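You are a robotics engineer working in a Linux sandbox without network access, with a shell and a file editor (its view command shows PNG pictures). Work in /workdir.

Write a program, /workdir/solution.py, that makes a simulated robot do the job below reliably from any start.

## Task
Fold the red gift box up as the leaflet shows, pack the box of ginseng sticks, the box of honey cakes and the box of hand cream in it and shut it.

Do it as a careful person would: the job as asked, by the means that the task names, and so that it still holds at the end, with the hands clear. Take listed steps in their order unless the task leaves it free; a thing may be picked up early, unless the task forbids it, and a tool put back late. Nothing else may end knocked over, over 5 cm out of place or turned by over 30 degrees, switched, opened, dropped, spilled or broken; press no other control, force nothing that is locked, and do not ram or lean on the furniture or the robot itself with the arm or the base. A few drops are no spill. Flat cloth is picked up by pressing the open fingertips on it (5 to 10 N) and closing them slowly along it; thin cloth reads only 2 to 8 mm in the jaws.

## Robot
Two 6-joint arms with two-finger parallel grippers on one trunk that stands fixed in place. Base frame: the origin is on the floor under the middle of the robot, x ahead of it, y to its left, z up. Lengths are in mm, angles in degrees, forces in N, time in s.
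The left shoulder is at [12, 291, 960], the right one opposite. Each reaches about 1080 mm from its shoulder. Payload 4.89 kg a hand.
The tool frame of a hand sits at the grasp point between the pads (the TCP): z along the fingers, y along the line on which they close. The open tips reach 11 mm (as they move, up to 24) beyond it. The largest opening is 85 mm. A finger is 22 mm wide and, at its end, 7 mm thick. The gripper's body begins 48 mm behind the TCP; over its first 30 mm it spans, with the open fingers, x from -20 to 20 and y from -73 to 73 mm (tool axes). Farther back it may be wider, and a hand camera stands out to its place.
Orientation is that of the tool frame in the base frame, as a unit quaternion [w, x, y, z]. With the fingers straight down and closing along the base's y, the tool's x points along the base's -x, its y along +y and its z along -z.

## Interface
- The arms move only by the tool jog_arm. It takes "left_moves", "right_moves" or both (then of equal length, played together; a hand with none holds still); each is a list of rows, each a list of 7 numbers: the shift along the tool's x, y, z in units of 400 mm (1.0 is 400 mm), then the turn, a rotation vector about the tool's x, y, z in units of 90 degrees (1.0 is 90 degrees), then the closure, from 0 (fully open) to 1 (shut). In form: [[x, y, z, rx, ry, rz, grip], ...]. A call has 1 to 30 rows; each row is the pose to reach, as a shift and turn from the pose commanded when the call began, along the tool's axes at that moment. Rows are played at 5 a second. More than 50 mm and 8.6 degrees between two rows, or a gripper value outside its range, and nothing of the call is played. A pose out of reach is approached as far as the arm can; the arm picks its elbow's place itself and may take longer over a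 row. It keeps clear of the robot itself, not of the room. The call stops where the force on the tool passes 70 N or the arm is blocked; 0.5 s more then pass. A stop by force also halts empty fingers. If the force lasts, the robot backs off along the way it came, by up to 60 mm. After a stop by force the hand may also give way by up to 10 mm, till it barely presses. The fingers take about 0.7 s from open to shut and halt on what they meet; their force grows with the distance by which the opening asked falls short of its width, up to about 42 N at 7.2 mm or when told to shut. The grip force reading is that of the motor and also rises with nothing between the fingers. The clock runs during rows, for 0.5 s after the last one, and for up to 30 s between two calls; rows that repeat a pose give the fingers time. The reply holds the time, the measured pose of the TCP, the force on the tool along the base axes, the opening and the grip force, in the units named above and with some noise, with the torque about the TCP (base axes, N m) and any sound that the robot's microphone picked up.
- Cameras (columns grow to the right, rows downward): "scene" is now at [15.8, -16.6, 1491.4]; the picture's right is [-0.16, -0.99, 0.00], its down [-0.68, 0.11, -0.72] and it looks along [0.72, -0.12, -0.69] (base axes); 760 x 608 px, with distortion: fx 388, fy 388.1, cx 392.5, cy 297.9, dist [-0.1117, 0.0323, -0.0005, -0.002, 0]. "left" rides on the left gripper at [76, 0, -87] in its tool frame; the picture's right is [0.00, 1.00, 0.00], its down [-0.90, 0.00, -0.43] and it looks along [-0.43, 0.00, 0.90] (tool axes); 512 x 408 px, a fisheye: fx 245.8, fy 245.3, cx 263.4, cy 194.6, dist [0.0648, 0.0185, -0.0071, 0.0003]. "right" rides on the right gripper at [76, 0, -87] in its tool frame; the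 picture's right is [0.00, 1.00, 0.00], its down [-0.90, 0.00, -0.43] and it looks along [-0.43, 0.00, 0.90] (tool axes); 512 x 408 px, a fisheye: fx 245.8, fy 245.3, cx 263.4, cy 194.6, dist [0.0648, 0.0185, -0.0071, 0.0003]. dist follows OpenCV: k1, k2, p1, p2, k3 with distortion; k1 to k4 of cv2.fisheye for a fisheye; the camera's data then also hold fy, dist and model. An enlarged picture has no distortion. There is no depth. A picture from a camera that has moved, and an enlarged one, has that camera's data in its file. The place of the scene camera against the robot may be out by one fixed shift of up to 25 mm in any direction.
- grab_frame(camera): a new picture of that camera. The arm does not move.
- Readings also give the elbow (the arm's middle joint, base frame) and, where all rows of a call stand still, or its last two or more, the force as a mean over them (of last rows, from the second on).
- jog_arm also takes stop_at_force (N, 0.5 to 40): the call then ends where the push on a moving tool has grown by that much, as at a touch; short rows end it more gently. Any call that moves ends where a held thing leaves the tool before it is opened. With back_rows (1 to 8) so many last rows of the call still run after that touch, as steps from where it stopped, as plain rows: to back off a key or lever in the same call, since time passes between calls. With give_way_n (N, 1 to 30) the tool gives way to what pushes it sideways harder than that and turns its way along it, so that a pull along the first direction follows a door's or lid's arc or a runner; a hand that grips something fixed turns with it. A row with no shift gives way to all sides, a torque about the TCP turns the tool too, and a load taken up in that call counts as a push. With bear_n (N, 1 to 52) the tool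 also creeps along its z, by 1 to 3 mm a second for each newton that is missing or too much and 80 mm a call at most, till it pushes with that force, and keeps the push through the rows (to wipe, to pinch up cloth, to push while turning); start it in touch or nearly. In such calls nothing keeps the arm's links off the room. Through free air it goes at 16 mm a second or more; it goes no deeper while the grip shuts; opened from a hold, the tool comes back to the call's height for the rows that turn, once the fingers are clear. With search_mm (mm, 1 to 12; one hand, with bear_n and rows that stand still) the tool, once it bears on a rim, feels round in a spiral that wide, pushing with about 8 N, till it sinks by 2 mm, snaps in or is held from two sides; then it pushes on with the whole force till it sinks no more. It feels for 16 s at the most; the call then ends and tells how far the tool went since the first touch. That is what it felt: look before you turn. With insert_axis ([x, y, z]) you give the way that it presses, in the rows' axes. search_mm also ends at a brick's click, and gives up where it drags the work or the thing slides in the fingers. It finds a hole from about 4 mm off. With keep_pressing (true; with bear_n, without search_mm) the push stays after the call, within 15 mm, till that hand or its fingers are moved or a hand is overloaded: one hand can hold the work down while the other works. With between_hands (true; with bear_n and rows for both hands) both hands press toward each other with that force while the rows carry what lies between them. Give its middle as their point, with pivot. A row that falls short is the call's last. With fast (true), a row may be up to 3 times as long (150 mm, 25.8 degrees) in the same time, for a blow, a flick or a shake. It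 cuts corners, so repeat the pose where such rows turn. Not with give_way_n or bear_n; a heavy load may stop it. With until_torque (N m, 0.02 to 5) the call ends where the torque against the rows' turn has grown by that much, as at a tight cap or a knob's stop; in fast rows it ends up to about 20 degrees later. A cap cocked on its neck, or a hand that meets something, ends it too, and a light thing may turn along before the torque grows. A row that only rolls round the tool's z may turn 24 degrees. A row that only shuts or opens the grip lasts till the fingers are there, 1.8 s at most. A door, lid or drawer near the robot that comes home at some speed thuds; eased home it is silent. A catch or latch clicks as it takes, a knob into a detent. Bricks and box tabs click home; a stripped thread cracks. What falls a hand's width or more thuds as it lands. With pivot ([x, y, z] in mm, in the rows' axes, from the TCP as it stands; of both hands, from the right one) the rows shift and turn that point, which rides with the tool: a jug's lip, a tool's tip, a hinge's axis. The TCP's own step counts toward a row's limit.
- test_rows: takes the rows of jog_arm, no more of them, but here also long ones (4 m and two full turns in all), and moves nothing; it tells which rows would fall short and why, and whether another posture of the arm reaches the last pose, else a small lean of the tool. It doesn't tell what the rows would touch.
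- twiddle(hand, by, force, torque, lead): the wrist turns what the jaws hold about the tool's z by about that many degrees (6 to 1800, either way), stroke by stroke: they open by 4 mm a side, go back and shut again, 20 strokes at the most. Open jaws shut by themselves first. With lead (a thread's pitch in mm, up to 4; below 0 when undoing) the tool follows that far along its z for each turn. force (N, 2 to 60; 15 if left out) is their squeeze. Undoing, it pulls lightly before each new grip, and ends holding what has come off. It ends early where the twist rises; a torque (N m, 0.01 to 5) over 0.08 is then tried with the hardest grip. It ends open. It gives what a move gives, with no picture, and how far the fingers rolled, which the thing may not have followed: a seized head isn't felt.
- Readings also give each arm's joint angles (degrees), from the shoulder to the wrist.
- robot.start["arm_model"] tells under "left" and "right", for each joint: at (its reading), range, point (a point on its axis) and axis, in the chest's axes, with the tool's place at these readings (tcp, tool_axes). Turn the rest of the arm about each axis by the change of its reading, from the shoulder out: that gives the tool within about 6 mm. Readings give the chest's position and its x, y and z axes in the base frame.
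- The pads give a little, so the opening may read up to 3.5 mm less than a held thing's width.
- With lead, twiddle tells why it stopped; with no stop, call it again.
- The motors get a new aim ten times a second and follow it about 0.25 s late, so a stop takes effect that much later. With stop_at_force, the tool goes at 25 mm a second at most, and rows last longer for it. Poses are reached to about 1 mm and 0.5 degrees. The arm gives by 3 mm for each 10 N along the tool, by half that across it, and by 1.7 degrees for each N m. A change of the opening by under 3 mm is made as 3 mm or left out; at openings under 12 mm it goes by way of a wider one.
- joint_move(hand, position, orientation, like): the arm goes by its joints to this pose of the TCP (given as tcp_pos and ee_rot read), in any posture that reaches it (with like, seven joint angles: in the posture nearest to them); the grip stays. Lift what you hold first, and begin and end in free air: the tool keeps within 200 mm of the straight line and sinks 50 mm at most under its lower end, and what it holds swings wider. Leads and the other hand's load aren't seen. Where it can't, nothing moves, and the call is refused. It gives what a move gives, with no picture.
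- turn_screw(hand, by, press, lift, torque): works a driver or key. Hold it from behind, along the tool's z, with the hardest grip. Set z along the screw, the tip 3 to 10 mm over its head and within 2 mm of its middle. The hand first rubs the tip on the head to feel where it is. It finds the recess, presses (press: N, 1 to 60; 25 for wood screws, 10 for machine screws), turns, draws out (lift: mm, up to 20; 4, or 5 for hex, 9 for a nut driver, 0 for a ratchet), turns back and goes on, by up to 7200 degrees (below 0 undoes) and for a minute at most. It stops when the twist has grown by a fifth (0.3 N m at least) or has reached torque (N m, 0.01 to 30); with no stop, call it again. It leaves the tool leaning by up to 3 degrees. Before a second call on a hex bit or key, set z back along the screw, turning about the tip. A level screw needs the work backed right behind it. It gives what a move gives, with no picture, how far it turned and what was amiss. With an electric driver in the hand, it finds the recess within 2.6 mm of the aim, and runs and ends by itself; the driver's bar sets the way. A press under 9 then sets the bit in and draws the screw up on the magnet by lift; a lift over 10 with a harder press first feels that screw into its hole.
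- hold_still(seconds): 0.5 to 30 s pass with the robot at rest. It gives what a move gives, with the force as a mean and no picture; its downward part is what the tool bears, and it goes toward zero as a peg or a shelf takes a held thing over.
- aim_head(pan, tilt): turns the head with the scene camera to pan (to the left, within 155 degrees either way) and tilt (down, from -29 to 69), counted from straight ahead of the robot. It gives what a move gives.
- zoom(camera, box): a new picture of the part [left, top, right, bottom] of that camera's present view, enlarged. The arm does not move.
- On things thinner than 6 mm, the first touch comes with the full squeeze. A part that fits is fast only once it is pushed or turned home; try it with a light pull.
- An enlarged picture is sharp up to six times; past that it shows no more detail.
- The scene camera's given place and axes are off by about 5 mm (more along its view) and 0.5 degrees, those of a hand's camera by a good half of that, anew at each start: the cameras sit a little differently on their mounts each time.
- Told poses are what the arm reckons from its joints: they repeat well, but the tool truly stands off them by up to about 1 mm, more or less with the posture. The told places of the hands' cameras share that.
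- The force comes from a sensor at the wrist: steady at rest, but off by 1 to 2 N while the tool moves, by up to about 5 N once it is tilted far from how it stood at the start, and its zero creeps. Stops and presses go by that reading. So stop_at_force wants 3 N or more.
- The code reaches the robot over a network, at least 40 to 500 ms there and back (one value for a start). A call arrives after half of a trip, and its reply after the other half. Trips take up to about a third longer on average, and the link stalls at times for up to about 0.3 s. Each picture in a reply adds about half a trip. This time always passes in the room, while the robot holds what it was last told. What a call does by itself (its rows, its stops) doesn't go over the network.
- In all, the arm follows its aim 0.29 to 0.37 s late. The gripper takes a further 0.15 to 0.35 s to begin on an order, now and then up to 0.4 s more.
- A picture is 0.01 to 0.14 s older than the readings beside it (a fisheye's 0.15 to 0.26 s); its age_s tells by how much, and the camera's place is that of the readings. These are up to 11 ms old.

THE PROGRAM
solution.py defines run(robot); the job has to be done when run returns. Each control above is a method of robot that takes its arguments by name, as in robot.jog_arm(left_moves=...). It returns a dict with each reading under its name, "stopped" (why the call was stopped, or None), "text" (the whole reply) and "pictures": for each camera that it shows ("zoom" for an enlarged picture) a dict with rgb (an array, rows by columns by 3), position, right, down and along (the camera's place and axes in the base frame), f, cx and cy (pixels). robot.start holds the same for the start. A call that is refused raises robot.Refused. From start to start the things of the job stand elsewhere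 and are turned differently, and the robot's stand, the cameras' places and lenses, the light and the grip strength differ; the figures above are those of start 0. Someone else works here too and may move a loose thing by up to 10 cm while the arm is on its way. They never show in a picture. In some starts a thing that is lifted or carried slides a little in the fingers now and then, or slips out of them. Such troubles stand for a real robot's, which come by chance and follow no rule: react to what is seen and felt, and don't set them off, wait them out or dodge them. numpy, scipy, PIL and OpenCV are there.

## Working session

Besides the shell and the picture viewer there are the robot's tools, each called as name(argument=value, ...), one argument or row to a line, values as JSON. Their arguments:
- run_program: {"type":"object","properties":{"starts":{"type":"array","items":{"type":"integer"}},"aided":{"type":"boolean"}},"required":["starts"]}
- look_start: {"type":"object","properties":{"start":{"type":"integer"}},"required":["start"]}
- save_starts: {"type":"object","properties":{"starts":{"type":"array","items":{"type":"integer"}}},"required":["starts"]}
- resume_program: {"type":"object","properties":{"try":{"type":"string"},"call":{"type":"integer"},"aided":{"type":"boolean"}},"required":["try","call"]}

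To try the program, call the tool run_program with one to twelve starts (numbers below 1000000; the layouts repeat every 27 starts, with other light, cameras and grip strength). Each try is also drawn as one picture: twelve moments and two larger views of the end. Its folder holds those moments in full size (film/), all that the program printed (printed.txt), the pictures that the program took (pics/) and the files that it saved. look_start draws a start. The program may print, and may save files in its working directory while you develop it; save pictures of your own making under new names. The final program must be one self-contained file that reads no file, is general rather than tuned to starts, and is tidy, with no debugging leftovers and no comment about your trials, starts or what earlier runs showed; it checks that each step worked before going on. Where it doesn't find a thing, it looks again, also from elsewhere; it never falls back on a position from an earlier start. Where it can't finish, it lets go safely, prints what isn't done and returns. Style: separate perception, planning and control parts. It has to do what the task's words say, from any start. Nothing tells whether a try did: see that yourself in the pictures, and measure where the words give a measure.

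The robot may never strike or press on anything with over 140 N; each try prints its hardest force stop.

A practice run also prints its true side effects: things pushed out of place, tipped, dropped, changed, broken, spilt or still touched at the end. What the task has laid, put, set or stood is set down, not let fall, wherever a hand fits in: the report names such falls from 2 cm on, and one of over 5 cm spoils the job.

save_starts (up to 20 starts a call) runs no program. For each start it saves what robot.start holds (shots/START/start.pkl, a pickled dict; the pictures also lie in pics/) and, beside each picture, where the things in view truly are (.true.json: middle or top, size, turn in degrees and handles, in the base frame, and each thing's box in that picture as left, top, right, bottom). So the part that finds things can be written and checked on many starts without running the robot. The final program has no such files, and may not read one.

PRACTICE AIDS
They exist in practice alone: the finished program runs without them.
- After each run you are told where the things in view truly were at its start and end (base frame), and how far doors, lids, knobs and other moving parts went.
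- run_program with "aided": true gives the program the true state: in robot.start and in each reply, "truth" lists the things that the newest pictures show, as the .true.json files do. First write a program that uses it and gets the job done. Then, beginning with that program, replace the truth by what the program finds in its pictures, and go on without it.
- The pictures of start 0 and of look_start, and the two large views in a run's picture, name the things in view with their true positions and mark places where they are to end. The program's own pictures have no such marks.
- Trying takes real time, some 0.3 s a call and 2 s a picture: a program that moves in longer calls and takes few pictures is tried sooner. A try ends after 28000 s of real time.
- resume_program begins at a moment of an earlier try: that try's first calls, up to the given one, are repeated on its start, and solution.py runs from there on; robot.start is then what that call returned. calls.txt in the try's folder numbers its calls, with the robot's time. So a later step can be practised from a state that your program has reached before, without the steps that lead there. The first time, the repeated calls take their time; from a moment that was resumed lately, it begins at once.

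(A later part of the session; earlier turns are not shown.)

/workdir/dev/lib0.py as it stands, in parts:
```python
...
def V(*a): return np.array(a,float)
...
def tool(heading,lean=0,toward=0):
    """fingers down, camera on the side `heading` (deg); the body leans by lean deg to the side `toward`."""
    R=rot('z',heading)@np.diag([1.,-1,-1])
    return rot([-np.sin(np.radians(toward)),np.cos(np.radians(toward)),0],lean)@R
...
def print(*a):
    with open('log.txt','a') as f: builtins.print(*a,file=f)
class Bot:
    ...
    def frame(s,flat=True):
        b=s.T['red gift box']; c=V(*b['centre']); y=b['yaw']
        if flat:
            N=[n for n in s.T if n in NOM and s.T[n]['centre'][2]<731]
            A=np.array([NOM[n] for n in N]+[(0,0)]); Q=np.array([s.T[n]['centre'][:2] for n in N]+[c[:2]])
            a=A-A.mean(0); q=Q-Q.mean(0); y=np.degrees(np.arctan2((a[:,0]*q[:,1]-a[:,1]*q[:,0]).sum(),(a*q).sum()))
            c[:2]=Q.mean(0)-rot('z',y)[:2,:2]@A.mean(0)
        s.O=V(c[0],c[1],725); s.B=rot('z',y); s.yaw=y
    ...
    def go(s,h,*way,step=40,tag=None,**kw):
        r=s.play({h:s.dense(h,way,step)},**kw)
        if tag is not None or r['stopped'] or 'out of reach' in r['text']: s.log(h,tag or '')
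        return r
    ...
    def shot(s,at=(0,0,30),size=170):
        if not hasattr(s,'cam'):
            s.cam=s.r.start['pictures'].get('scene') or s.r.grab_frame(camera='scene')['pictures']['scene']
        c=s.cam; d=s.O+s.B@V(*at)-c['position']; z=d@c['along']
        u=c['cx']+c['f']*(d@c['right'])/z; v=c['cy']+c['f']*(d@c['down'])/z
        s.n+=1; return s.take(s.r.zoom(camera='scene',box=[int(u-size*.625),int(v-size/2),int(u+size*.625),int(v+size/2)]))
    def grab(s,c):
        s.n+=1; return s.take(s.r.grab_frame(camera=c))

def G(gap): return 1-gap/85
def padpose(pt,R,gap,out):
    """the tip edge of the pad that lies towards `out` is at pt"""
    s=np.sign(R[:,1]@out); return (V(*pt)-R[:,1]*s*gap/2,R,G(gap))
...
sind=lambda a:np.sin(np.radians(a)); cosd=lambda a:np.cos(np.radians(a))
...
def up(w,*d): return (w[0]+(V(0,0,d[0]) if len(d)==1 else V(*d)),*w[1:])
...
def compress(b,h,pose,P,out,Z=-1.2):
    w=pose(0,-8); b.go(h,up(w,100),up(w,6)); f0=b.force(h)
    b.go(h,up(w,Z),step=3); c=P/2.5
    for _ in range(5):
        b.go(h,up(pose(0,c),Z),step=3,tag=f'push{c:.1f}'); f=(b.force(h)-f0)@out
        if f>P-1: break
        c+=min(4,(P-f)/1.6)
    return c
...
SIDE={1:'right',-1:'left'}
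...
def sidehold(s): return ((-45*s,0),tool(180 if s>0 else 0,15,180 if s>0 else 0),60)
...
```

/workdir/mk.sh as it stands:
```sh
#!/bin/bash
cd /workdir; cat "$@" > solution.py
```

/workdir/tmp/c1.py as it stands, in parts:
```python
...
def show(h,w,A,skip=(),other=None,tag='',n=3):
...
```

```bash
cd /workdir; cat dev/lib0.py; cat dev/e6.py; cat dev/e5.py
```

```text
import numpy as np, pickle
from scipy.spatial.transform import Rotation as Rot
np.set_printoptions(precision=1,suppress=True,linewidth=200)
def quat(q): return Rot.from_quat([q[1],q[2],q[3],q[0]]).as_matrix()
def rot(ax,deg):
    if isinstance(ax,str): ax=np.eye(3)['xyz'.index(ax)]
    ax=np.array(ax,float); return Rot.from_rotvec(ax/np.linalg.norm(ax)*deg,degrees=True).as_matrix()
def V(*a): return np.array(a,float)
def tipext(gap):
    dy=37-(85.4-gap)/2
    return 11+np.sqrt(57.5**2-dy**2)-44
def tool(heading,lean=0,toward=0):
    """fingers down, camera on the side `heading` (deg); the body leans by lean deg to the side `toward`."""
    R=rot('z',heading)@np.diag([1.,-1,-1])
    return rot([-np.sin(np.radians(toward)),np.cos(np.radians(toward)),0],lean)@R
NOM={'back wall':(0,96.5),'front wall':(0,-96.5),'left back ear':(-121.4,95),'left front ear':(-121.4,-95),'right back ear':(121.4,95),'right front ear':(121.4,-95),
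 'left inner wall':(-217.1,0),'right inner wall':(217.1,0),'left lid wing':(-115,191.1),'right lid wing':(115,191.1),'left outer wall':(-136.2,0),'right outer wall':(136.2,0),
 'left wall top':(-176.9,0),'right wall top':(176.9,0),'lid':(0,191.5),'tuck flap':(0,282.6)}
SHORT={'back wall':'B','front wall':'F','left back ear':'lbe','left front ear':'lfe','right back ear':'rbe','right front ear':'rfe','left inner wall':'li','right inner wall':'ri','left lid wing':'lw','right lid wing':'rw','left outer wall':'lo','right outer wall':'ro','left wall top':'lt','right wall top':'rt','lid':'L','tuck flap':'T'}
import builtins
def print(*a):
    with open('log.txt','a') as f: builtins.print(*a,file=f)
class Bot:
    def __init__(s,robot):
        s.r=robot; s.s=robot.start; s.cmd={}; s.g={}; s.T={}; s.n=0; s.dirty={'left','right'}
        s.O=V(0,0,0); s.B=np.eye(3)
        s.take(robot.start)
        for h in ('left','right'):
            s.sync(h); s.g[h]=float(np.clip(1-s.s[h+'_finger_gap']/85,0,1))
            if s.g[h]>.97: s.g[h]=1.
    def take(s,r):
        if 'left_tcp_pos' in r: s.s=r
        s.T={t['name'].replace('red gift box ',''):t for t in r.get('truth',[])}
        return r
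    def sync(s,h): s.cmd[h]=(np.array(s.s[h+'_tcp_pos']),quat(s.s[h+'_ee_rot']))
    def frame(s,flat=True):
        b=s.T['red gift box']; c=V(*b['centre']); y=b['yaw']
        if flat:
            N=[n for n in s.T if n in NOM and s.T[n]['centre'][2]<731]
            A=np.array([NOM[n] for n in N]+[(0,0)]); Q=np.array([s.T[n]['centre'][:2] for n in N]+[c[:2]])
            a=A-A.mean(0); q=Q-Q.mean(0); y=np.degrees(np.arctan2((a[:,0]*q[:,1]-a[:,1]*q[:,0]).sum(),(a*q).sum()))
            c[:2]=Q.mean(0)-rot('z',y)[:2,:2]@A.mean(0)
        s.O=V(c[0],c[1],725); s.B=rot('z',y); s.yaw=y
    def ext(s,h): return tipext(85*(1-s.g[h]))
    def tip(s,h,cmd=False):
        p,R=s.cmd[h] if cmd else (np.array(s.s[h+'_tcp_pos']),quat(s.s[h+'_ee_rot']))
        return s.B.T@(p+R[:,2]*s.ext(h)-s.O)
    def ori(s,h): return s.B.T@s.cmd[h][1]
    def force(s,h): return s.B.T@np.array(s.s[h+'_contact_force'])
    def ang(s):
        b=s.T.get('red gift box')
        o=' '.join(f"{SHORT[n]}={t['now']:.0f}" for n,t in sorted(s.T.items()) if n in SHORT and abs(t['now'])>0.5)
        if b: o+=f" box{s.B.T@(V(*b['centre'])-s.O)} y{b['yaw']-s.yaw:.0f} t{b['tilt']}"
        return o
    def log(s,h,tag=''):
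        print(f"#{s.n} {tag} {h[0]} tip{s.tip(h)} F{s.force(h)} gap{s.s[h+'_finger_gap']} | {s.ang()}", (s.s['stopped'] or '')[:200], *[l for l in s.s['text'].split('\n') if 'reach' in l or 'sound' in l or 'hear' in l or 'click' in l])
    def dense(s,h,way,step,turn=8):
        p,R=s.cmd[h]; g=s.g[h]; out=[]
        for w in way:
            R1=s.B@w[1] if w[1] is not None else R
            g1=w[2] if len(w)>2 else g
            p1=s.O+s.B@V(*w[0])-R1[:,2]*tipext(85*(1-g1))
            rv=Rot.from_matrix(R.T@R1).as_rotvec()
            n=int(max(np.linalg.norm(p1-p)/step,np.degrees(np.linalg.norm(rv))/turn))+1
            for k in range(1,n+1): out.append((p+(p1-p)*k/n,R@Rot.from_rotvec(rv*k/n).as_matrix(),g+(g1-g)*k/n))
            p,R,g=p1,R1,g1
        return out
    def play(s,P,**kw):
        n=max(len(v) for v in P.values())
        P={h:v+[v[-1]]*(n-len(v)) for h,v in P.items()}
        for i in range(0,n,30):
            a={}
            for h,v in P.items():
                p0,R0=s.cmd[h]
                a[h+'_moves']=[[float(x) for x in list(R0.T@(p-p0)/400)+list(Rot.from_matrix(R0.T@R).as_rotvec(degrees=True)/90)+[g]] for p,R,g in v[i:i+30]]
            r=s.take(s.r.jog_arm(**a,**kw)); s.n+=1
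            for h,v in P.items():
                p,R,g=v[i:i+30][-1]; s.cmd[h]=(p,R); s.g[h]=g
                if r['stopped'] or 'bear_n' in kw or 'give_way_n' in kw or 'out of reach' in r['text']: s.sync(h); s.dirty.add(h)
                elif h in s.dirty and np.linalg.norm(r[h+'_contact_force'])<4: s.sync(h); s.dirty.discard(h)
            if r['stopped']: break
            if 'out of reach' in r['text']:
                for h in P: s.log(h,'SHORT')
                raise RuntimeError('short')
        return r
    def go(s,h,*way,step=40,tag=None,**kw):
        r=s.play({h:s.dense(h,way,step)},**kw)
        if tag is not None or r['stopped'] or 'out of reach' in r['text']: s.log(h,tag or '')
        return r
    def both(s,L,R,step=40,tag=None,**kw):
        r=s.play({'left':s.dense('left',L,step),'right':s.dense('right',R,step)},**kw)
        if tag is not None or r['stopped'] or 'out of reach' in r['text']: s.log('left',tag or ''); s.log('right',tag or '')
        return r
    def still(s,t=.5):
        s.n+=1; return s.take(s.r.hold_still(seconds=t))
    def shot(s,at=(0,0,30),size=170):
        if not hasattr(s,'cam'):
            s.cam=s.r.start['pictures'].get('scene') or s.r.grab_frame(camera='scene')['pictures']['scene']
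        c=s.cam; d=s.O+s.B@V(*at)-c['position']; z=d@c['along']
        u=c['cx']+c['f']*(d@c['right'])/z; v=c['cy']+c['f']*(d@c['down'])/z
        s.n+=1; return s.take(s.r.zoom(camera='scene',box=[int(u-size*.625),int(v-size/2),int(u+size*.625),int(v+size/2)]))
    def grab(s,c):
        s.n+=1; return s.take(s.r.grab_frame(camera=c))

def G(gap): return 1-gap/85
def padpose(pt,R,gap,out):
    """the tip edge of the pad that lies towards `out` is at pt"""
    s=np.sign(R[:,1]@out); return (V(*pt)-R[:,1]*s*gap/2,R,G(gap))
def hold(b,h,xy,R,gap,force=28,top=3,via=120):
    low=abs(R[2,0])*11+abs(R[2,1])*(gap/2+7)
    b.go(h,((*xy,via),R,G(gap)),((*xy,top+low+6),R))
    b.go(h,((*xy,top+low-.5-force/3.6),R),step=3,tag='hold')
def letgo(b,h,z=120):
    t=b.tip(h,True); b.go(h,((t[0],t[1],t[2]+14),None),step=5); b.go(h,((t[0],t[1],z),None))
PARK={'left':((-330,-40,200),tool(-90)),'right':((330,-40,200),tool(-90))}
def park(b,*H):
    if len(H)==2: b.both([PARK['left']],[PARK['right']])
    else: b.go(H[0],PARK[H[0]])
def slide(b):
    b.frame(); y0=b.yaw; c0=b.O[:2].copy(); b.O=V(0,0,725); b.B=np.eye(3); b.yaw=0
    def P(s,c,y,z,k=1): return ((*(c+rot('z',y)[:2,:2]@V(156+k,-71.5-k)*s),z),tool(y-90),1)
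    b.both([P(-1,c0,y0,120,12),P(-1,c0,y0,9,12)],[P(1,c0,y0,120,12),P(1,c0,y0,9,12)])
    b.both([P(-1,c0,y0,.3,12),P(-1,c0,y0,.3)],[P(1,c0,y0,.3,12),P(1,c0,y0,.3)],step=4,tag='down')
    c1=V(560,0); c2=V(585,60); n=int(max(np.linalg.norm(c1-c0)/15,1))+1; m=int(abs(y0+90)/5)+1
    path=[(c0+(c1-c0)*k/n,y0) for k in range(1,n+1)]+[(c1,y0+(-90-y0)*k/m) for k in range(1,m+1)]+[(c1+(c2-c1)*k/6,-90) for k in range(1,7)]
    b.both([P(-1,c,y,.3) for c,y in path],[P(1,c,y,.3) for c,y in path],tag='slid')
    b.both([P(-1,c2,-90,1,6),P(-1,c2,-90,60,6)],[P(1,c2,-90,1,6),P(1,c2,-90,60,6)])
    b.O=V(*c2,725); b.B=rot('z',-90); b.yaw=-90; park(b,'left','right')
    b.grab('scene'); b.frame(); print('frame',b.O,b.yaw)
def aim(shaft,close,cam):
    """orientation from the shaft direction (tip to wrist), the closing line and the rough side of the camera"""
    z=-V(*shaft)/np.linalg.norm(shaft); y=V(*close)-z*(z@V(*close)); y/=np.linalg.norm(y); x=np.cross(y,z)
    if x@V(*cam)<0: x,y=-x,-y
    return np.stack([x,y,z],1)
sind=lambda a:np.sin(np.radians(a)); cosd=lambda a:np.cos(np.radians(a))
def fpt(a,r,n=0,x=0): return V(x,-59,1.5)+V(0,-cosd(a),sind(a))*r+V(0,sind(a),cosd(a))*n
def bpt(a,r,n=0,x=0): return V(x,59,1.5)+V(0,cosd(a),sind(a))*r+V(0,-sind(a),cosd(a))*n
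def fliftpose(a,c): return padpose(fpt(a,75.5-c,-1.2,26),tool(0,7,-90),36,V(0,-1,0))
def wingpose(a,x=None,n=-1.5):
    r=np.interp(a,[90,125],[138,100]); gap=np.interp(a,[110,145],[50,35])
    lam=np.interp(a,[2.5,6,10,15,40,90,160],[55,65,73,77,74,65,63]); m=V(0,-sind(a),cosd(a))
    if x is None: x=np.interp(a,[2.5,6,10,15],[128,122,110,97])
    R=aim((sind(lam),0,cosd(lam)),m,(cosd(lam)*sind(a),-cosd(a),-sind(lam)*sind(a)))
    return padpose(bpt(a,r,n,x),R,gap,-m)
def up(w,*d): return (w[0]+(V(0,0,d[0]) if len(d)==1 else V(*d)),*w[1:])
def hold(b,h,xy,R,gap,force=28,top=3,via=120):
    low=abs(R[2,0])*11+abs(R[2,1])*(gap/2+7)
    b.go(h,((*xy,via),R,G(gap))); f0=b.force(h); b.go(h,((*xy,top+low+6),R))
    t=V(*xy,top+low-force/3.6); b.go(h,(t,R),step=3)
    for _ in range(3):
        e=b.force(h)-f0-V(0,0,force)
        if np.linalg.norm(e)<.12*force+1: break
        t=t+e*V(.3,.3,.33); b.go(h,(t,R),step=3)
    b.log(h,'hold')
def compress(b,h,pose,P,out,Z=-1.2):
    w=pose(0,-8); b.go(h,up(w,100),up(w,6)); f0=b.force(h)
    b.go(h,up(w,Z),step=3); c=P/2.5
    for _ in range(5):
        b.go(h,up(pose(0,c),Z),step=3,tag=f'push{c:.1f}'); f=(b.force(h)-f0)@out
        if f>P-1: break
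        c+=min(4,(P-f)/1.6)
    return c
def precrease(b):
    hold(b,'left',(15,20),tool(-90,22,110),85,30)
    b.frame()
    c=compress(b,'right',fliftpose,14,V(0,-1,0))
    for a in (21,42): b.go('right',*[fliftpose(k,c) for k in range(a-18,a+1,3)],tag=f'a{a}')
    b.go('right',*[fliftpose(k,c) for k in range(39,20,-3)],fliftpose(18,0),fliftpose(18,-10),up(fliftpose(18,-10),60),tag='free')
def backwall(b,top=153):
    w=wingpose(2.5,185); b.go('right',((200,-60,150),None),up(w,100))
    letgo(b,'left',80); hold(b,'left',(-20,-112),tool(-90),60,12,via=80)
    b.go('right',w,wingpose(2.5,132),step=15,tag='under')
    letgo(b,'left',60); hold(b,'left',(5,0),tool(-90,20,-135),85,25,via=60); b.grab('scene')
    for a0,a1 in((5,20),(24,44),(48,88)): b.go('right',*[wingpose(k) for k in range(a0,a1+1,3 if a0==5 else 4)],tag=f'a{a1}')
    b.shot((0,30,90),200)
    b.go('right',*[wingpose(k) for k in range(85,39,-5)],tag='a40')
    letgo(b,'left'); hold(b,'left',(-195,0),tool(180,15,180),85,25)
    for a0,a1 in((45,90),(95,120),(top-25,top)): b.go('right',*[wingpose(k) for k in range(a0,a1+1,5)],tag=f'a{a1}')
    b.shot((0,30,90),200)
    for a0,a1 in((top-8,110),(105,90),(85,70)): b.go('right',*[wingpose(k) for k in range(a0,a1-1,-5)],tag=f'a{a1}')
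    w=wingpose(70); b.go('right',up(w,50,0,30),up(w,130,0,60),tag='off')
    letgo(b,'left')
    b.shot((0,30,90),200)
SIDE={1:'right',-1:'left'}
def touch(pt,n,R):
    """shut fingers, their end touching the plane through pt from the side n"""
    return (V(*pt)+n*(7*abs(n@R[:,1])+11*abs(n@R[:,0])),R,1)
def shaft(lean,az): return V(sind(lean)*cosd(az),sind(lean)*sind(az),cosd(lean))
def fpushpose(a,r=62):
    m=V(0,sind(a),cosd(a)); sh=shaft(np.interp(a,[35,90,150],[54,42,26]),np.interp(a,[35,90,150],[-52,-50,-25]))
    R=aim(sh,V(0,sind(min(a,75)),cosd(min(a,75))),(1,0,0))
    return padpose(fpt(a,r,-1.5-11*abs(R[:,0]@m)*(a>30),62),R,30,-V(0,1,1))
FHOLD=((-50,29),tool(-90),70)
def frontwall(b,top=150):
    hold(b,'left',*FHOLD,28,via=140); b.grab('scene'); b.frame(False)
    w=fpushpose(8); w0=up(w,18,-24,0); b.go('right',up(w0,60,0,120),up(w0,20),w0,w,step=30,tag='under')
    for a0,a1 in((12,52),(56,96),(top-48,top)): b.go('right',*[fpushpose(k) for k in range(a0,a1+1,4)],tag=f'f{a1}')
    b.shot((0,0,50),200)
    b.go('right',*[fpushpose(k) for k in range(top-5,64,-5)]); w=fpushpose(65)
    b.go('right',up(w,10,-25,60),up(w,150,0,90),tag='off')
def earpose(s,t,e,A=80,rho=42,r=20):
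    wp=bpt if t>0 else fpt; P=lambda rho,n:wp(A,r,rho*sind(e)+n*cosd(e),s*(95+rho*cosd(e)-n*sind(e)))
    az=np.interp(e,[0,90],[15,0]); R=aim((s*sind(50)*cosd(az),t*sind(50)*sind(az),cosd(50)),(0,0,1),(0,-1,0))
    return touch(P(rho,-1.5),P(rho,-2.5)-P(rho,-1.5),R)
def sidehold(s): return ((-45*s,0),tool(180 if s>0 else 0,15,180 if s>0 else 0),60)
def ears(b,s,top=130):
    h=SIDE[s]
    for t in (-1,1):
        w=earpose(s,t,-15); b.go(h,up(w,s*70,0,70),up(w,s*30,0,20),w)
        for e0,e1 in((-10,60),(66,top)): b.go(h,*[earpose(s,t,e) for e in np.linspace(e0,e1,12)],tag=f'ear{e1}')
        b.go(h,*[earpose(s,t,e) for e in np.linspace(top-8,62,9)]); w=earpose(s,t,62); b.go(h,up(w,s*40,0,20),up(w,s*90,0,70),tag='off')
def run(robot):
    b=Bot(robot); b.grab('scene'); b.frame(); backwall(b); frontwall(b)
    letgo(b,'left',130); hold(b,'left',*sidehold(1),25,via=130); b.grab('scene'); b.frame(False); ears(b,1)
    letgo(b,'left',130); b.go('left',((-200,-30,150),None)); hold(b,'right',*sidehold(-1),25,via=130); b.grab('scene'); b.frame(False); ears(b,-1)
    b.shot((0,0,50),200); print(b.n)
def run(robot):
    b=Bot(robot)
    b.frame(); y0=b.yaw; c0=b.O[:2].copy(); b.O=V(0,0,725); b.B=np.eye(3); b.yaw=0
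    def P(s,c,y,z,k=1): return ((*(c+rot('z',y)[:2,:2]@V(156+k,-71.5-k)*s),z),tool(y-90),1)
    b.both([P(-1,c0,y0,120,12),P(-1,c0,y0,9,12)],[P(1,c0,y0,120,12),P(1,c0,y0,9,12)])
    Z=-.8
    b.both([P(-1,c0,y0,Z,12),P(-1,c0,y0,Z)],[P(1,c0,y0,Z,12),P(1,c0,y0,Z)],step=4,tag='down')
    way=[(c0,y0),(V(570,5),y0),(V(570,5),-65),(V(585,60),-90)]; path=[]
    for (ca,ya),(cb,yb) in zip(way,way[1:]):
        n=int(max(np.linalg.norm(cb-ca)/6,abs(yb-ya)/1.8))+1
        path+=[(ca+(cb-ca)*k/n,ya+(yb-ya)*k/n) for k in range(1,n+1)]
    for i in range(0,len(path),10):
        p=path[i:i+10]; print(p[-1])
        b.both([P(-1,c,y,Z) for c,y in p],[P(1,c,y,Z) for c,y in p],tag='slid')
    c2=path[-1][0]
    b.both([P(-1,c2,-90,1,6),P(-1,c2,-90,60,6)],[P(1,c2,-90,1,6),P(1,c2,-90,60,6)])
    b.O=V(*c2,725); b.B=rot('z',-90); b.yaw=-90; park(b,'left','right')
    b.grab('scene'); b.frame(); print('frame',b.O,b.yaw,b.n)
    if abs(b.yaw+90)<5: backwall(b)
```

```bash
cd /workdir; cat dev/chk.py dev/kin.py tmp/c1.py tmp/c3.py dev/cam.py sheet.py; tail -5 runs/024_start0/calls.txt; tail -20 runs/024_start0/log.txt; ls runs/024_start0 runs/024_start0/film runs/024_start0/pics | head -80
```

```text
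import numpy as np, cv2
from scipy.spatial.transform import Rotation as Rot
def _seg(a,b,xs,r=6,n=7):
    P=[];a=np.array(a,float);b=np.array(b,float)
    for t in np.linspace(0,1,n):
        for x in xs:
            for k in range(4): P.append((x,*(a+(b-a)*t+r*np.array([np.cos(k*np.pi/2),np.sin(k*np.pi/2)]))))
    return P
def gripper(gap):
    dy=37-(85.4-gap)/2; dz=np.sqrt(57.5**2-dy**2); fi=np.array([13.2+dy,60.9+dz]); fo=fi+(18,-6.5); tip=fi[1]+44.5
    th=np.radians(45.8*(1-gap/85)); cj=np.array([30.6+31.5*np.cos(th)+6.1*np.sin(th),54.9+31.5*np.sin(th)-6.1*np.cos(th)])
    G={}
    G['pad']=[(x,gap/2+y,tip-z) for x in(-11,0,11) for y in(0,7) for z in np.linspace(0,37,9)]
    G['fol']=[(x,gap/2+y,tip-z) for x in(-7,7) for y,z in((10,7),(13,11),(14,20),(18,30),(24,40))]+_seg(fi,fo,(-13.5,13.5),5,3)
    G['link']=_seg(fo,cj,(-13.5,13.5))+_seg((13.2,60.9),fi,(-19.5,19.5),5)+_seg((30.6,54.9),cj,(-13,13))
    G={k:np.vstack([np.array(v),np.array(v)*(1,-1,1)]) for k,v in G.items()}
    A=np.linspace(0,2*np.pi,24,endpoint=False)
    G['body']=np.array([(r*np.cos(a),r*np.sin(a),z) for z,r in((55,37),(40,38),(20,38),(0,38),(-20,40),(-45,40),(-70,44),(-100,44),(-130,44),(-155,44)) for a in A]+[(x,y,z) for x in(-22,0,22) for y in(-22,0,22) for z in(75,)]+[(x,y,65) for x in(-30,30) for y in(-25,0,25)])
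    G['cam']=np.array([(76+x,y,138.4-87+z) for x in(-20,0,20) for y in(-15,0,15) for z in(-30,-12,6)]+[(x,0,20) for x in(45,55)])
    return {k:v-(0,0,138.4) for k,v in G.items()}
def _T(ax,p,deg):
    R=Rot.from_rotvec(np.array(ax,float)*deg,degrees=True).as_matrix(); M=np.eye(4); M[:3,:3]=R; M[:3,3]=np.array(p)-R@p; return M
def panels(A):
    g=lambda k:A.get(k,0); P={}
    rect=lambda x0,x1,y0,y1:[(x0,y0),(x1,y0),(x1,y1),(x0,y1)]
    F=_T((-1,0,0),(0,-59,1.5),g('F')); B=_T((1,0,0),(0,59,1.5),g('B')); L=B@_T((1,0,0),(0,134,1.5),g('L'))
    P['base']=(np.eye(4),rect(-98,98,-59,59)); P['F']=(F,rect(-96,96,-134.5,-59)); P['B']=(B,rect(-96,96,59,134)); P['L']=(L,rect(-87,87,134,249))
    P['T']=(L@_T((1,0,0),(0,248.4,1.5),g('T')),[(-81,249),(81,249),(81,303),(76,312),(66,317),(-66,317),(-76,312),(-81,303)])
    for n,s in(('l',-1),('r',1)):
        ear=[(95,62),(146,62.5),(149,66),(149,117),(125,130.5),(95,132)]; ax=(0,-s,0); m=lambda Q,t=1:[(s*x,t*y) for x,y in Q]
        P[n+'be']=(B@_T(ax,(s*95,0,1.5),g(n+'be')),m(ear)); P[n+'fe']=(F@_T(ax,(s*95,0,1.5),g(n+'fe')),m(ear,-1))
        P[n+'w']=(L@_T(ax,(s*87,0,1.5),g(n+'w')),m([(87,138),(98,139),(120,149),(140,168),(152,187),(152,219),(87,243)]))
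        O=_T(ax,(s*98.3,0,1.5),g(n+'o')); S=O@_T(ax,(s*173.3,0,1.5),g(n+'t')); I=S@_T(ax,(s*180.1,0,1.5),g(n+'i'))
        P[n+'o']=(O,m(rect(98.3,174,-60.5,60.5))); P[n+'t']=(S,m(rect(173.3,180.1,-57,57))); P[n+'i']=(I,m([(180.1,-57),(255,-53),(255,53),(180.1,57)]))
    return P
def pdist(pts,M,poly):
    q=(pts-M[:3,3])@M[:3,:3]; a=np.array(poly,float); e=np.roll(a,-1,0)-a
    d=q[:,None,:2]-a; t=np.clip((d*e).sum(2)/(e*e).sum(1),0,1); de=np.linalg.norm(d-t[...,None]*e,axis=2).min(1)
    cr=e[:,0]*d[...,1]-e[:,1]*d[...,0]; inside=(cr>=0).all(1)|(cr<=0).all(1); de[inside]=0
    return np.hypot(de,np.maximum(abs(q[:,2]-1.5)-1.5,0))
def clear(p,R,gap,A,skip=()):
    """TCP pose in box frame -> sorted list of (distance, part, panel)"""
    out=[]; P=panels(A)
    for k,v in gripper(gap).items():
        w=v@R.T+p; out.append((round(float(w[:,2].min()),1),k,'table'))
        for n,(M,poly) in P.items():
            if (k,n) in skip or n in skip: continue
            out.append((round(float(pdist(w,M,poly).min()),1),k,n))
    return sorted(o for o in out if o[1:] not in skip)
def pair(p,R,g,p2,R2,g2):
    from scipy.spatial import cKDTree
    a=np.vstack(list(gripper(g).values()))@R.T+p; b=np.vstack(list(gripper(g2).values()))@R2.T+p2
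    return round(float(cKDTree(a).query(b)[0].min()),1)
import numpy as np, pickle
from scipy.spatial.transform import Rotation as Rot
class Kin:
    def __init__(s,m,chest=(0,0,960)):
        i=[0,1,3,4,5,6]
        s.at=np.array(m['at'])[i]; s.rng=np.array(m['range'])[i]; s.pt=np.array(m['point'])[i]+chest; s.ax=np.array(m['axis'])[i]
        s.ax/=np.linalg.norm(s.ax,axis=1)[:,None]; s.tcp=np.array(m['tcp'])+chest; s.R=np.array(m['tool_axes']).T
    def fk(s,q):
        R=np.eye(3); t=np.zeros(3); P=[]; A=[]
        Rs=Rot.from_rotvec(s.ax*np.radians(q-s.at)[:,None]).as_matrix()
        for k in range(6):
            P.append(R@s.pt[k]+t); A.append(R@s.ax[k])
            t=R@(s.pt[k]-Rs[k]@s.pt[k])+t; R=R@Rs[k]
        return R@s.tcp+t,R@s.R,np.array(P),np.array(A)
    def ik(s,p,R,q,it=30):
        q=q.copy()
        for _ in range(it):
            p0,R0,P,A=s.fk(q); e=np.r_[p-p0,300*Rot.from_matrix(R@R0.T).as_rotvec()]
            if np.linalg.norm(e)<.3: break
            J=np.vstack([np.cross(A,p0-P).T,300*A.T]); d=np.degrees(J.T@np.linalg.solve(J@J.T+25*np.eye(6),e))
            q=np.clip(q+d*min(1,15/abs(d).max()),s.rng[:,0],s.rng[:,1])
        return q,np.linalg.norm(e)
import sys; sys.path.insert(0,'dev')
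from lib0 import *
from builtins import print
from chk import *; from kin import *
from scipy.spatial import cKDTree
st=pickle.load(open('shots/0/start.pkl','rb')); K={h:Kin(st['arm_model'][h]) for h in('left','right')}
B=rot('z',-90); O=V(585,60,725); Q={h:K[h].at for h in K}
def tcp(w): g=85*(1-w[2]); return V(*w[0])-w[1][:,2]*tipext(g),w[1],g
def foot(p,a,q,b):
    t=np.linalg.lstsq(np.stack([a,-b],1),q-p,rcond=None)[0]; return p+a*t[0]
def arm(h,q):
    """spheres (x,y,z,r) in the box frame"""
    p,R,P,A=K[h].fk(q); W2=foot(P[4],A[4],P[5],A[5]); W1=foot(P[3],A[3],P[4],A[4]); S=foot(P[0],A[0],P[1],A[1])
    n=A[3]*np.sign(A[3]@(W1-S)); Fe=W1-n*127; E=P[2]+n*((Fe-P[2])@n); u=(W2-W1)/100
    seg=[(p-R[:,2]*150,W2-R[:,2]*20,42),(W1-u*20,W2,42),(Fe-n*20,W1,42),(E,Fe,42),(E,E-n*0+n*130,60)]
    return np.array([(*(B.T@(a+(b-a)*t-O)),r) for a,b,r in seg for t in np.linspace(0,1,12)])
def show(h,w,A,skip=(),other=None,tag='',n=3):
    p,R,g=tcp(w); q,e=K[h].ik(O+B@p,B@R,Q[h],80); Q[h]=q; S=arm(h,q); o=''
    if other is not None:
        h2='left' if h=='right' else 'right'; p2,R2,g2=tcp(other); q2,e2=K[h2].ik(O+B@p2,B@R2,Q[h2],80); S2=arm(h2,q2)
        full=lambda S,p,R,g:np.vstack([S,np.c_[np.vstack(list(gripper(g).values()))[::2]@R.T+p,np.zeros(len(np.vstack(list(gripper(g).values()))[::2]))]])
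        a=full(S,p,R,g); b=full(S2,p2,R2,g2); d=np.linalg.norm(a[:,None,:3]-b[:,:3],axis=2)-a[:,None,3]-b[:,3]
        o=f'pair {pair(p,R,g,p2,R2,g2):.0f} arms {d.min():.0f}'
    m=min((pdist(S[:,:3],M,poly)-S[:,3]).min() for M,poly in panels(A).values())
    print(tag,' '.join(f'{k}-{pn}:{d:.0f}' for d,k,pn in clear(p,R,g,A,skip)[:n]),q.round().astype(int),f'IKERR{e:.0f}' if e>1 else '',f'low{(S[:,2]-S[:,3]).min():.0f} armcard{m:.0f}',o)
import sys; sys.path.insert(0,'tmp')
from c1 import *
def HP(xy,R,gap): return ((*xy,3+abs(R[2,0])*11+abs(R[2,1])*(gap/2+7)),R,G(gap))
for a in(90,120,140,153): show('right',wingpose(a),{'B':a-2,'L':5,'rw':3,'F':11},[('pad','rw')],None,f'B{a}')
H=HP(*FHOLD); show('left',H,{'B':80,'F':150},[('pad','base'),('pad','table')],n=5)
for a in(8,20,29,40,60,90,120,150): show('right',fpushpose(a),{'B':80,'F':max(a+4,12) if a<30 else a},[],H,f'F{a}'); 
w=fpushpose(8); w=up(w,18,-24,0); print(O+B@(w[0]-w[1][:,2]*265))
import numpy as np, cv2, json
from PIL import Image
def load(path):
    c=json.load(open(path[:-4]+'.json')); c={k:(np.array(v) if isinstance(v,list) else v) for k,v in c.items()}
    c['rgb']=np.array(Image.open(path).convert('RGB')); return c
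def project(c,P):
    d=np.asarray(P,float)-c['position']; z=d@c['along']; x=d@c['right']; y=d@c['down']
    m=c.get('model'); k=c.get('dist')
    if m=='fisheye':
        r=np.hypot(x,y); t=np.arctan2(r,z); s=t*(1+k[0]*t**2+k[1]*t**4+k[2]*t**6+k[3]*t**8)/np.maximum(r,1e-9); x,y=x*s,y*s
    else:
        x,y=x/z,y/z
        if k is not None and len(k):
            r2=x*x+y*y; s=1+k[0]*r2+k[1]*r2**2+k[4]*r2**3
            x,y=x*s+2*k[2]*x*y+k[3]*(r2+2*x*x),y*s+k[2]*(r2+2*y*y)+2*k[3]*x*y
    return np.stack([c['cx']+c['f']*x,c['cy']+c.get('fy',c['f'])*y],-1)
def rectify(c,O,ex,ey,xs,ys):
    X,Y=np.meshgrid(xs,ys); uv=project(c,np.array(O)+X[...,None]*np.array(ex)+Y[...,None]*np.array(ey)).astype(np.float32)
    return cv2.remap(c['rgb'],uv[...,0],uv[...,1],cv2.INTER_CUBIC)
#!/usr/bin/env python3
import sys,glob,os
from PIL import Image,ImageDraw
# sheet.py [run-prefix|-] cols width [numbers...]
runs=sorted(glob.glob('/workdir/runs/*/'))
r=runs[-1] if len(sys.argv)<2 or sys.argv[1]=='-' else [x for x in runs if os.path.basename(x[:-1]).startswith(sys.argv[1])][-1]
cols=int(sys.argv[2]) if len(sys.argv)>2 else 2; w=int(sys.argv[3]) if len(sys.argv)>3 else 600
fs=[f for f in sorted(glob.glob(r+'pics/*.png')) if not os.path.basename(f).startswith('000')]
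if len(sys.argv)>4:
    a=sys.argv[4:]
    if a[0][0]=='-': fs=fs[int(a[0]):]
    elif a[0] in('zoom','left','right','scene'): fs=[f for f in fs if a[0] in os.path.basename(f)]; fs=fs[int(a[1]):(int(a[2]) if len(a)>2 else None)] if len(a)>1 else fs
    else: fs=[f for f in fs if int(os.path.basename(f).split('_')[0]) in map(int,a)]
h=int(w*.8); M=Image.new('RGB',(cols*w,((len(fs)-1)//cols+1)*h))
for i,f in enumerate(fs):
    im=Image.open(f).convert('RGB').resize((w,h),Image.LANCZOS); ImageDraw.Draw(im).text((4,2),os.path.basename(f)[:-4],fill=(0,255,0),font_size=16); M.paste(im,(i%cols*w,i//cols*h))
M.save('/workdir/tmp/s.jpg',quality=88); print(r,len(fs))
113 242.5 s jog_arm
114 245.9 s jog_arm
115 248.6 s jog_arm
116 251.2 s jog_arm
117 251.5 s zoom
#50 f96 r tip[ 62.6 -43.8  71.1] F[-2.3 -3.1 -0.6] gap30.4 | B=69 F=92 lbe=-1 lfe=1 lt=-1 L=4 box[0. 1. 1.] y1 t0 
#51 f150 r tip[60.5  4.2 44.5] F[-1.6 -8.2  7.4] gap30.8 | B=69 F=143 lbe=-1 lfe=-15 lt=-1 rbe=-1 rfe=-15 rw=6 box[0. 1. 1.] y1 t0 
#54 off r tip[212.6 -74.4 156.2] F[-2.6 -0.3  0.8] gap30.0 | B=69 F=75 lbe=-1 lfe=-4 lt=-1 L=4 rbe=-1 rfe=-4 box[1. 1. 1.] y1 t0 
#55  l tip[-48.5  32.5   2.9] F[0.1 0.3 0. ] gap70.0 | B=69 F=75 lbe=-1 lfe=-4 lt=-1 L=4 rbe=-1 rfe=-4 box[0. 0. 1.] y1 t0 stopped in row 3 (left hand): the held thing left the tool; the commanded pose is now the measured one
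#60 hold l tip[-44.8   0.3   4.5] F[ 0.6 -0.8 21.6] gap61.2 | B=69 F=75 lbe=-1 lfe=-4 lt=-1 L=4 rbe=-1 rfe=-4 box[0. 0. 1.] y1 t0 
#63 ear60 r tip[123.4 -32.3  26.8] F[-1.  -1.3  0.1] gap0.0 | B=69 F=82 lbe=-1 lfe=-4 lt=-1 rbe=-1 rfe=59 box[0. 0. 1.] y0 t0 
#64 ear130 r tip[ 75.3 -23.1  29.1] F[-0.3 -0.6  0.5] gap0.0 | B=69 F=78 lbe=-1 lfe=-4 lt=-1 rbe=-1 rfe=127 box[0. 0. 1.] y0 t0 
#66 off r tip[212.2 -30.9  96.8] F[-2.2 -0.6  0.5] gap0.0 | B=69 F=73 lbe=-1 lfe=-4 lt=-1 L=4 rfe=65 box[0. 0. 1.] y0 t0 
#68 ear60 r tip[124.5  31.4  27.1] F[-0.3 -0.1  0.2] gap0.0 | B=79 F=73 lbe=-1 lfe=-4 rbe=59 rfe=65 rw=6 box[0. 0. 1.] y0 t0 
#69 ear130 r tip[76.3 23.4 28.8] F[-0.2 -0.9  0.8] gap0.0 | B=76 F=73 lbe=-1 lfe=-4 lt=-1 rbe=126 rfe=65 rw=6 box[0. 0. 1.] y0 t0 
#71 off r tip[212.5  30.2  97.1] F[-1.3 -0.4  0. ] gap0.0 | B=70 F=73 lbe=-1 lfe=-4 lt=-1 rbe=64 rw=6 box[0. 0. 1.] y0 t0 
#72  l tip[-45.1  -0.6   9.2] F[-0.4  0.2  0.3] gap60.8 | B=70 F=73 lbe=-1 lfe=-4 lt=-1 rbe=64 rw=6 box[0. 0. 1.] y0 t0 stopped in row 3 (left hand): the held thing left the tool; the commanded pose is now the measured one
#79 hold r tip[42.9  1.3  4.9] F[-0.7 -1.6 24.4] gap61.6 | B=70 F=73 lfe=-4 L=4 rbe=64 rfe=65 rw=6 box[0. 0. 1.] y0 t0 
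#82 ear60 l tip[-126.   -32.    26.8] F[-0.6 -1.5  0.3] gap0.0 | B=70 F=80 lbe=-1 lfe=56 rbe=64 rfe=65 box[0. 0. 1.] y0 t0 
#83 ear130 l tip[-77.3 -23.9  28.5] F[-1.2 -0.2  1.1] gap0.0 | B=70 F=77 lbe=-1 lfe=126 rbe=64 rfe=65 box[0. 0. 1.] y0 t0 
#85 off l tip[-214.2  -30.7   97.4] F[ 0.2 -0.7  0.3] gap0.0 | B=70 F=74 lfe=64 L=4 rbe=64 rfe=65 box[0. 0. 1.] y0 t0 
#87 ear60 l tip[-126.1   32.1   27.3] F[-0.7  0.3 -0.1] gap0.0 | B=78 F=74 lbe=57 lfe=64 rbe=64 rfe=65 box[0. 0. 1.] y0 t0 
#88 ear130 l tip[-77.4  23.5  28.6] F[-1.4 -0.5  0.9] gap0.0 | B=75 F=73 lbe=124 lfe=64 rbe=64 rfe=65 box[0. 0. 1.] y0 t0 
#90 off l tip[-214.1   30.8   97.1] F[ 0.3 -0.2  0.4] gap0.0 | B=70 F=73 lbe=63 rbe=64 rfe=65 box[0. 0. 1.] y0 t0 
91
runs/024_start0:
calls.txt
film
film.png
log.txt
pics
printed.txt
solution.py

runs/024_start0/film:
00_53s.png
01_69s.png
02_80s.png
03_94s.png
04_100s.png
05_121s.png
06_135s.png
07_159s.png
08_175s.png
09_209s.png
10_221s.png
11_252s.png

runs/024_start0/pics:
038_scene.json
038_scene.png
061_scene.json
061_scene.png
066_scene.json
066_scene.png
067_zoom.json
067_zoom.png
081_zoom.json
081_zoom.png
090_zoom.json
090_zoom.png
097_scene.json
097_scene.png
103_zoom.json
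103_zoom.png
114_scene.json
114_scene.png
137_scene.json
137_scene.png
150_zoom.json
150_zoom.png
```

View /workdir/start0/pics/000_scene.png

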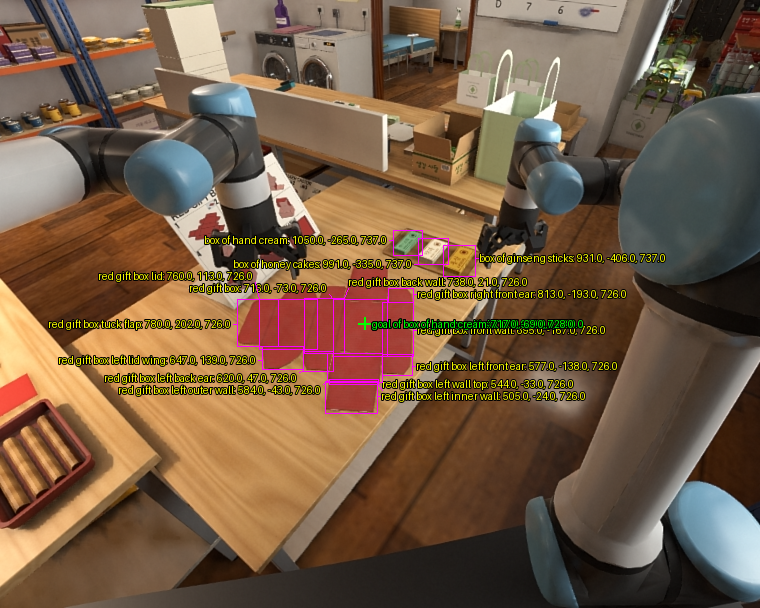

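View /workdir/runs/024_start0/pics/150_zoom.png

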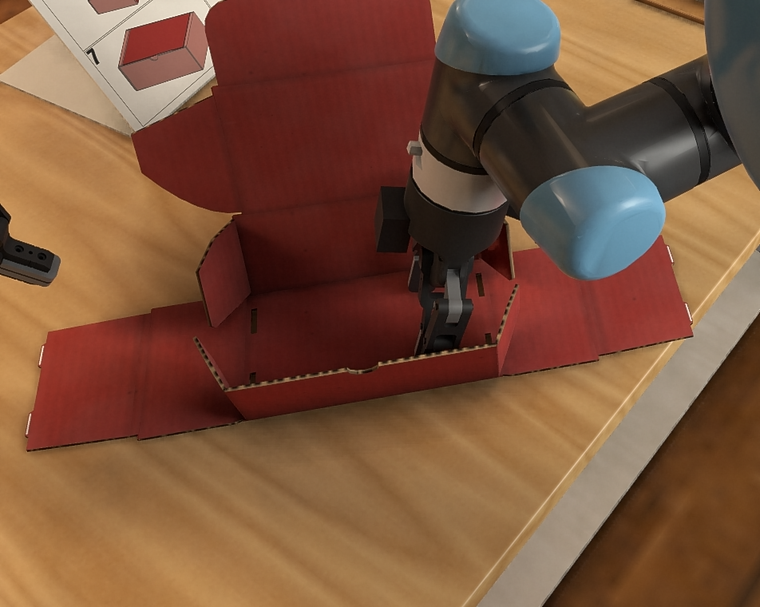

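```bash
cd /workdir; cat >> dev/lib0.py <<'EOF'
def sideR(s,lam): return tool(-90,lam,0 if s>0 else 180)
def sliftpose(s,a,c): return padpose((s*(177+(77-c)*cosd(a)+1.2*sind(a)),0,1.5+(77-c)*sind(a)-1.2*cosd(a)),sideR(s,7+a),36,V(s,0,0))
def sramp(s,th):
    r=np.interp(th,[12,30],[136,130]); return padpose((s*(98.3+r*cosd(th)),0,1.5+r*sind(th)),sideR(s,np.interp(th,[45,100],[45,25])),36,V(s,0,0))
def sinner(s,u,z,lam,gap): return padpose((s*u,0,z),sideR(s,lam),gap,V(-s,0,0))
def sraise(s,th):
    lam=np.interp(th,[45,100],[45,35]); return sinner(s,98.3+128*cosd(th)+7*cosd(lam),1.5+128*sind(th)-7*sind(lam),lam,70)
def sfold(s,psi,d=54):
    t=(90-psi)/2; lam=np.interp(psi,[-90,-60,-20,0,30,60],[0,6,17,20,25,33]); n=V(sind(psi),cosd(psi))
    p=V(98.3-6.8*sind(t),76.5+6.8*cosd(t))+d*V(-cosd(psi),sind(psi))+n*(1.5+7*max(0,sind(psi-lam)))
    return sinner(s,*p,lam,min(70,(100.3-p[0])/cosd(lam)))
def sidewall(b,s):
    h=SIDE[s]; c=compress(b,h,lambda a,c:sliftpose(s,a,c),8,V(s,0,0))
    b.go(h,*[sliftpose(s,a,c) for a in range(2,21,2)],tag='lift')
    b.go(h,sramp(s,12),step=4,tag='ramp')
    for a0,a1 in((15,45),(50,100)): b.go(h,*[sramp(s,a) for a in range(a0,a1+1,5)],tag=f'up{a1}')
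    b.shot((s*60,0,60),200)
    b.go(h,*[sramp(s,a) for a in range(92,43,-8)]); w=sramp(s,44); w=up(w,s*45,0,45); b.go(h,w,tag='free')
    w2=sraise(s,42); b.go(h,up(w2,s*50,0,20),w2,tag='behind')
    b.go(h,*[sraise(s,a) for a in range(47,98,5)],tag='up')
    b.go(h,*[sfold(s,a) for a in range(60,-1,-6)],tag='flat'); b.shot((s*60,0,60),200)
    for a0,a1 in((-3,-30),(-33,-60),(-63,-90)): b.go(h,*[sfold(s,a) for a in range(a0,a1-1,-3)],tag=f'down{a1}')
    b.shot((s*60,0,60),200)
EOF
cat > tmp/c4.py <<'EOF'
import sys; sys.path.insert(0,'tmp')
from c1 import *
def HP(xy,R,gap): return ((*xy,3+abs(R[2,0])*11+abs(R[2,1])*(gap/2+7)),R,G(gap))
for s in(-1,1):
  h=SIDE[s]; n='l' if s<0 else 'r'; H=HP(*sidehold(s)); A0={'B':70,'F':73,'L':4,**{k:64 for k in('lbe','lfe','rbe','rfe')}}
  def A(o,p): return {**A0,n+'o':o,n+'t':p/2,n+'i':p/2,n+'be':max(64,o),n+'fe':max(64,o)}
  for a in(0,20): show(h,sliftpose(s,a,0),A(0,a),[],H,f'lift{a}')
  for th in(12,45,100): show(h,sramp(s,th),A(min(90,th-3),25 if th>90 else 12),[],H,f'ramp{th}')
  for th in(42,70,97): show(h,sraise(s,th),A(max(48,min(90,th-3)),12),[],H,f'raise{th}')
  for p in(60,30,0,-30,-60,-90): show(h,sfold(s,p),A(90,90-p),[],H,f'fold{p}',5)
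EOF
python3 tmp/c4.py
```

```text
lift0 pad-table:-1 pad-li:0 fol-table:6 [ -5  30 119 148  83  -5]  low132 armcard109 pair 217 arms 217
lift20 pad-li:0 fol-li:11 pad-table:24 [-14  27 120 140  64 -16]  low147 armcard129 pair 249 arms 249
ramp12 pad-li:0 fol-li:9 link-li:19 [-20  31 119 131  48 -27]  low123 armcard111 pair 239 arms 243
ramp45 pad-li:2 fol-li:14 link-li:20 [-15  23 118 127  47 -21]  low187 armcard106 pair 196 arms 199
ramp100 pad-li:0 fol-li:11 link-li:34 [  6  20 111 134  65   6]  low252 armcard110 pair 78 arms 80
raise42 fol-li:18 link-li:22 pad-li:22 [-20  29 119 130  48 -27]  low133 armcard115 pair 231 arms 233
raise70 pad-li:2 fol-li:2 link-li:21 [-13  24 119 132  51 -17]  low179 armcard112 pair 178 arms 181
raise97 fol-li:0 pad-li:0 link-li:22 [ -5  23 118 138  55  -6]  low198 armcard108 pair 119 arms 122
fold60 pad-li:0 fol-li:5 pad-lt:29 pad-lo:34 fol-lt:35 [ -1  21 115 136  57  -1]  low227 armcard118 pair 106 arms 109
fold30 pad-li:0 pad-lt:6 fol-li:7 pad-lo:10 fol-lt:17 [  4  24 114 140  65   5]  low211 armcard101 pair 79 arms 79
fold0 pad-li:0 pad-lo:0 pad-lt:7 fol-li:10 pad-lfe:10 [  7  27 113 143  70   8]  low188 armcard85 pair 68 arms 68
fold-30 pad-li:0 pad-lo:0 pad-lfe:5 pad-lbe:6 pad-lt:10 [  9  30 112 144  76  10]  low170 armcard77 pair 64 arms 64
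fold-60 pad-li:0 pad-lo:0 pad-lbe:4 pad-lfe:4 fol-lo:8 [ 12  31 110 143  84  12]  low160 armcard74 pair 65 arms 65
fold-90 pad-li:0 pad-lo:0 fol-li:2 link-li:2 fol-lo:3 [ 14  32 109 141  90  14]  low155 armcard72 pair 68 arms 68
lift0 pad-table:-1 pad-ri:0 fol-table:6 [  8  33 113 147  83   8]  low132 armcard109 pair 217 arms 217
lift20 pad-ri:0 fol-ri:11 pad-table:24 [ -1  30 118 147  63  -1]  low147 armcard129 pair 249 arms 249
ramp12 pad-ri:0 fol-ri:9 link-ri:19 [ -7  33 119 146  45  -9]  low123 armcard111 pair 239 arms 243
ramp45 pad-ri:2 fol-ri:14 link-ri:20 [ -2  27 117 142  45  -3]  low187 armcard106 pair 196 arms 199
ramp100 pad-ri:0 fol-ri:11 link-ri:34 [ 18  27 103 138  66  19]  low252 armcard110 pair 78 arms 80
raise42 fol-ri:18 link-ri:22 pad-ri:22 [ -7  32 119 145  45  -9]  low133 armcard115 pair 231 arms 233
raise70 pad-ri:2 fol-ri:2 link-ri:21 [  0  28 117 145  50   1]  low179 armcard112 pair 178 arms 181
raise97 fol-ri:0 pad-ri:0 link-ri:22 [  8  29 112 147  55  10]  low198 armcard108 pair 119 arms 122
fold60 pad-ri:0 fol-ri:5 pad-rt:29 pad-ro:34 fol-rt:35 [ 12  27 109 143  58  14]  low227 armcard118 pair 106 arms 109
fold30 pad-ri:0 pad-rt:6 fol-ri:7 pad-ro:10 fol-rt:17 [ 16  30 105 143  66  18]  low211 armcard101 pair 79 arms 79
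fold0 pad-ri:0 pad-ro:0 pad-rt:7 fol-ri:10 pad-rfe:10 [ 19  33 104 144  71  20]  low188 armcard85 pair 68 arms 68
fold-30 pad-ri:0 pad-ro:0 pad-rfe:5 pad-rbe:6 pad-rt:10 [ 21  36 102 143  77  21]  low170 armcard77 pair 64 arms 64
fold-60 pad-ri:0 pad-ro:0 pad-rbe:4 pad-rfe:4 fol-ro:8 [ 23  37  99 139  84  23]  low160 armcard74 pair 65 arms 65
fold-90 pad-ri:0 pad-ro:0 fol-ri:2 link-ri:2 fol-ro:3 [ 24  38  97 136  90  24]  low155 armcard72 pair 68 arms 68
```

```bash
cd /workdir; cat > dev/e7.py <<'EOF'
def run(robot):
    b=Bot(robot); b.grab('scene'); b.frame(False); sidewall(b,-1); print(b.n)
EOF
./mk.sh dev/lib0.py dev/e7.py
```

```text
(no output)
```

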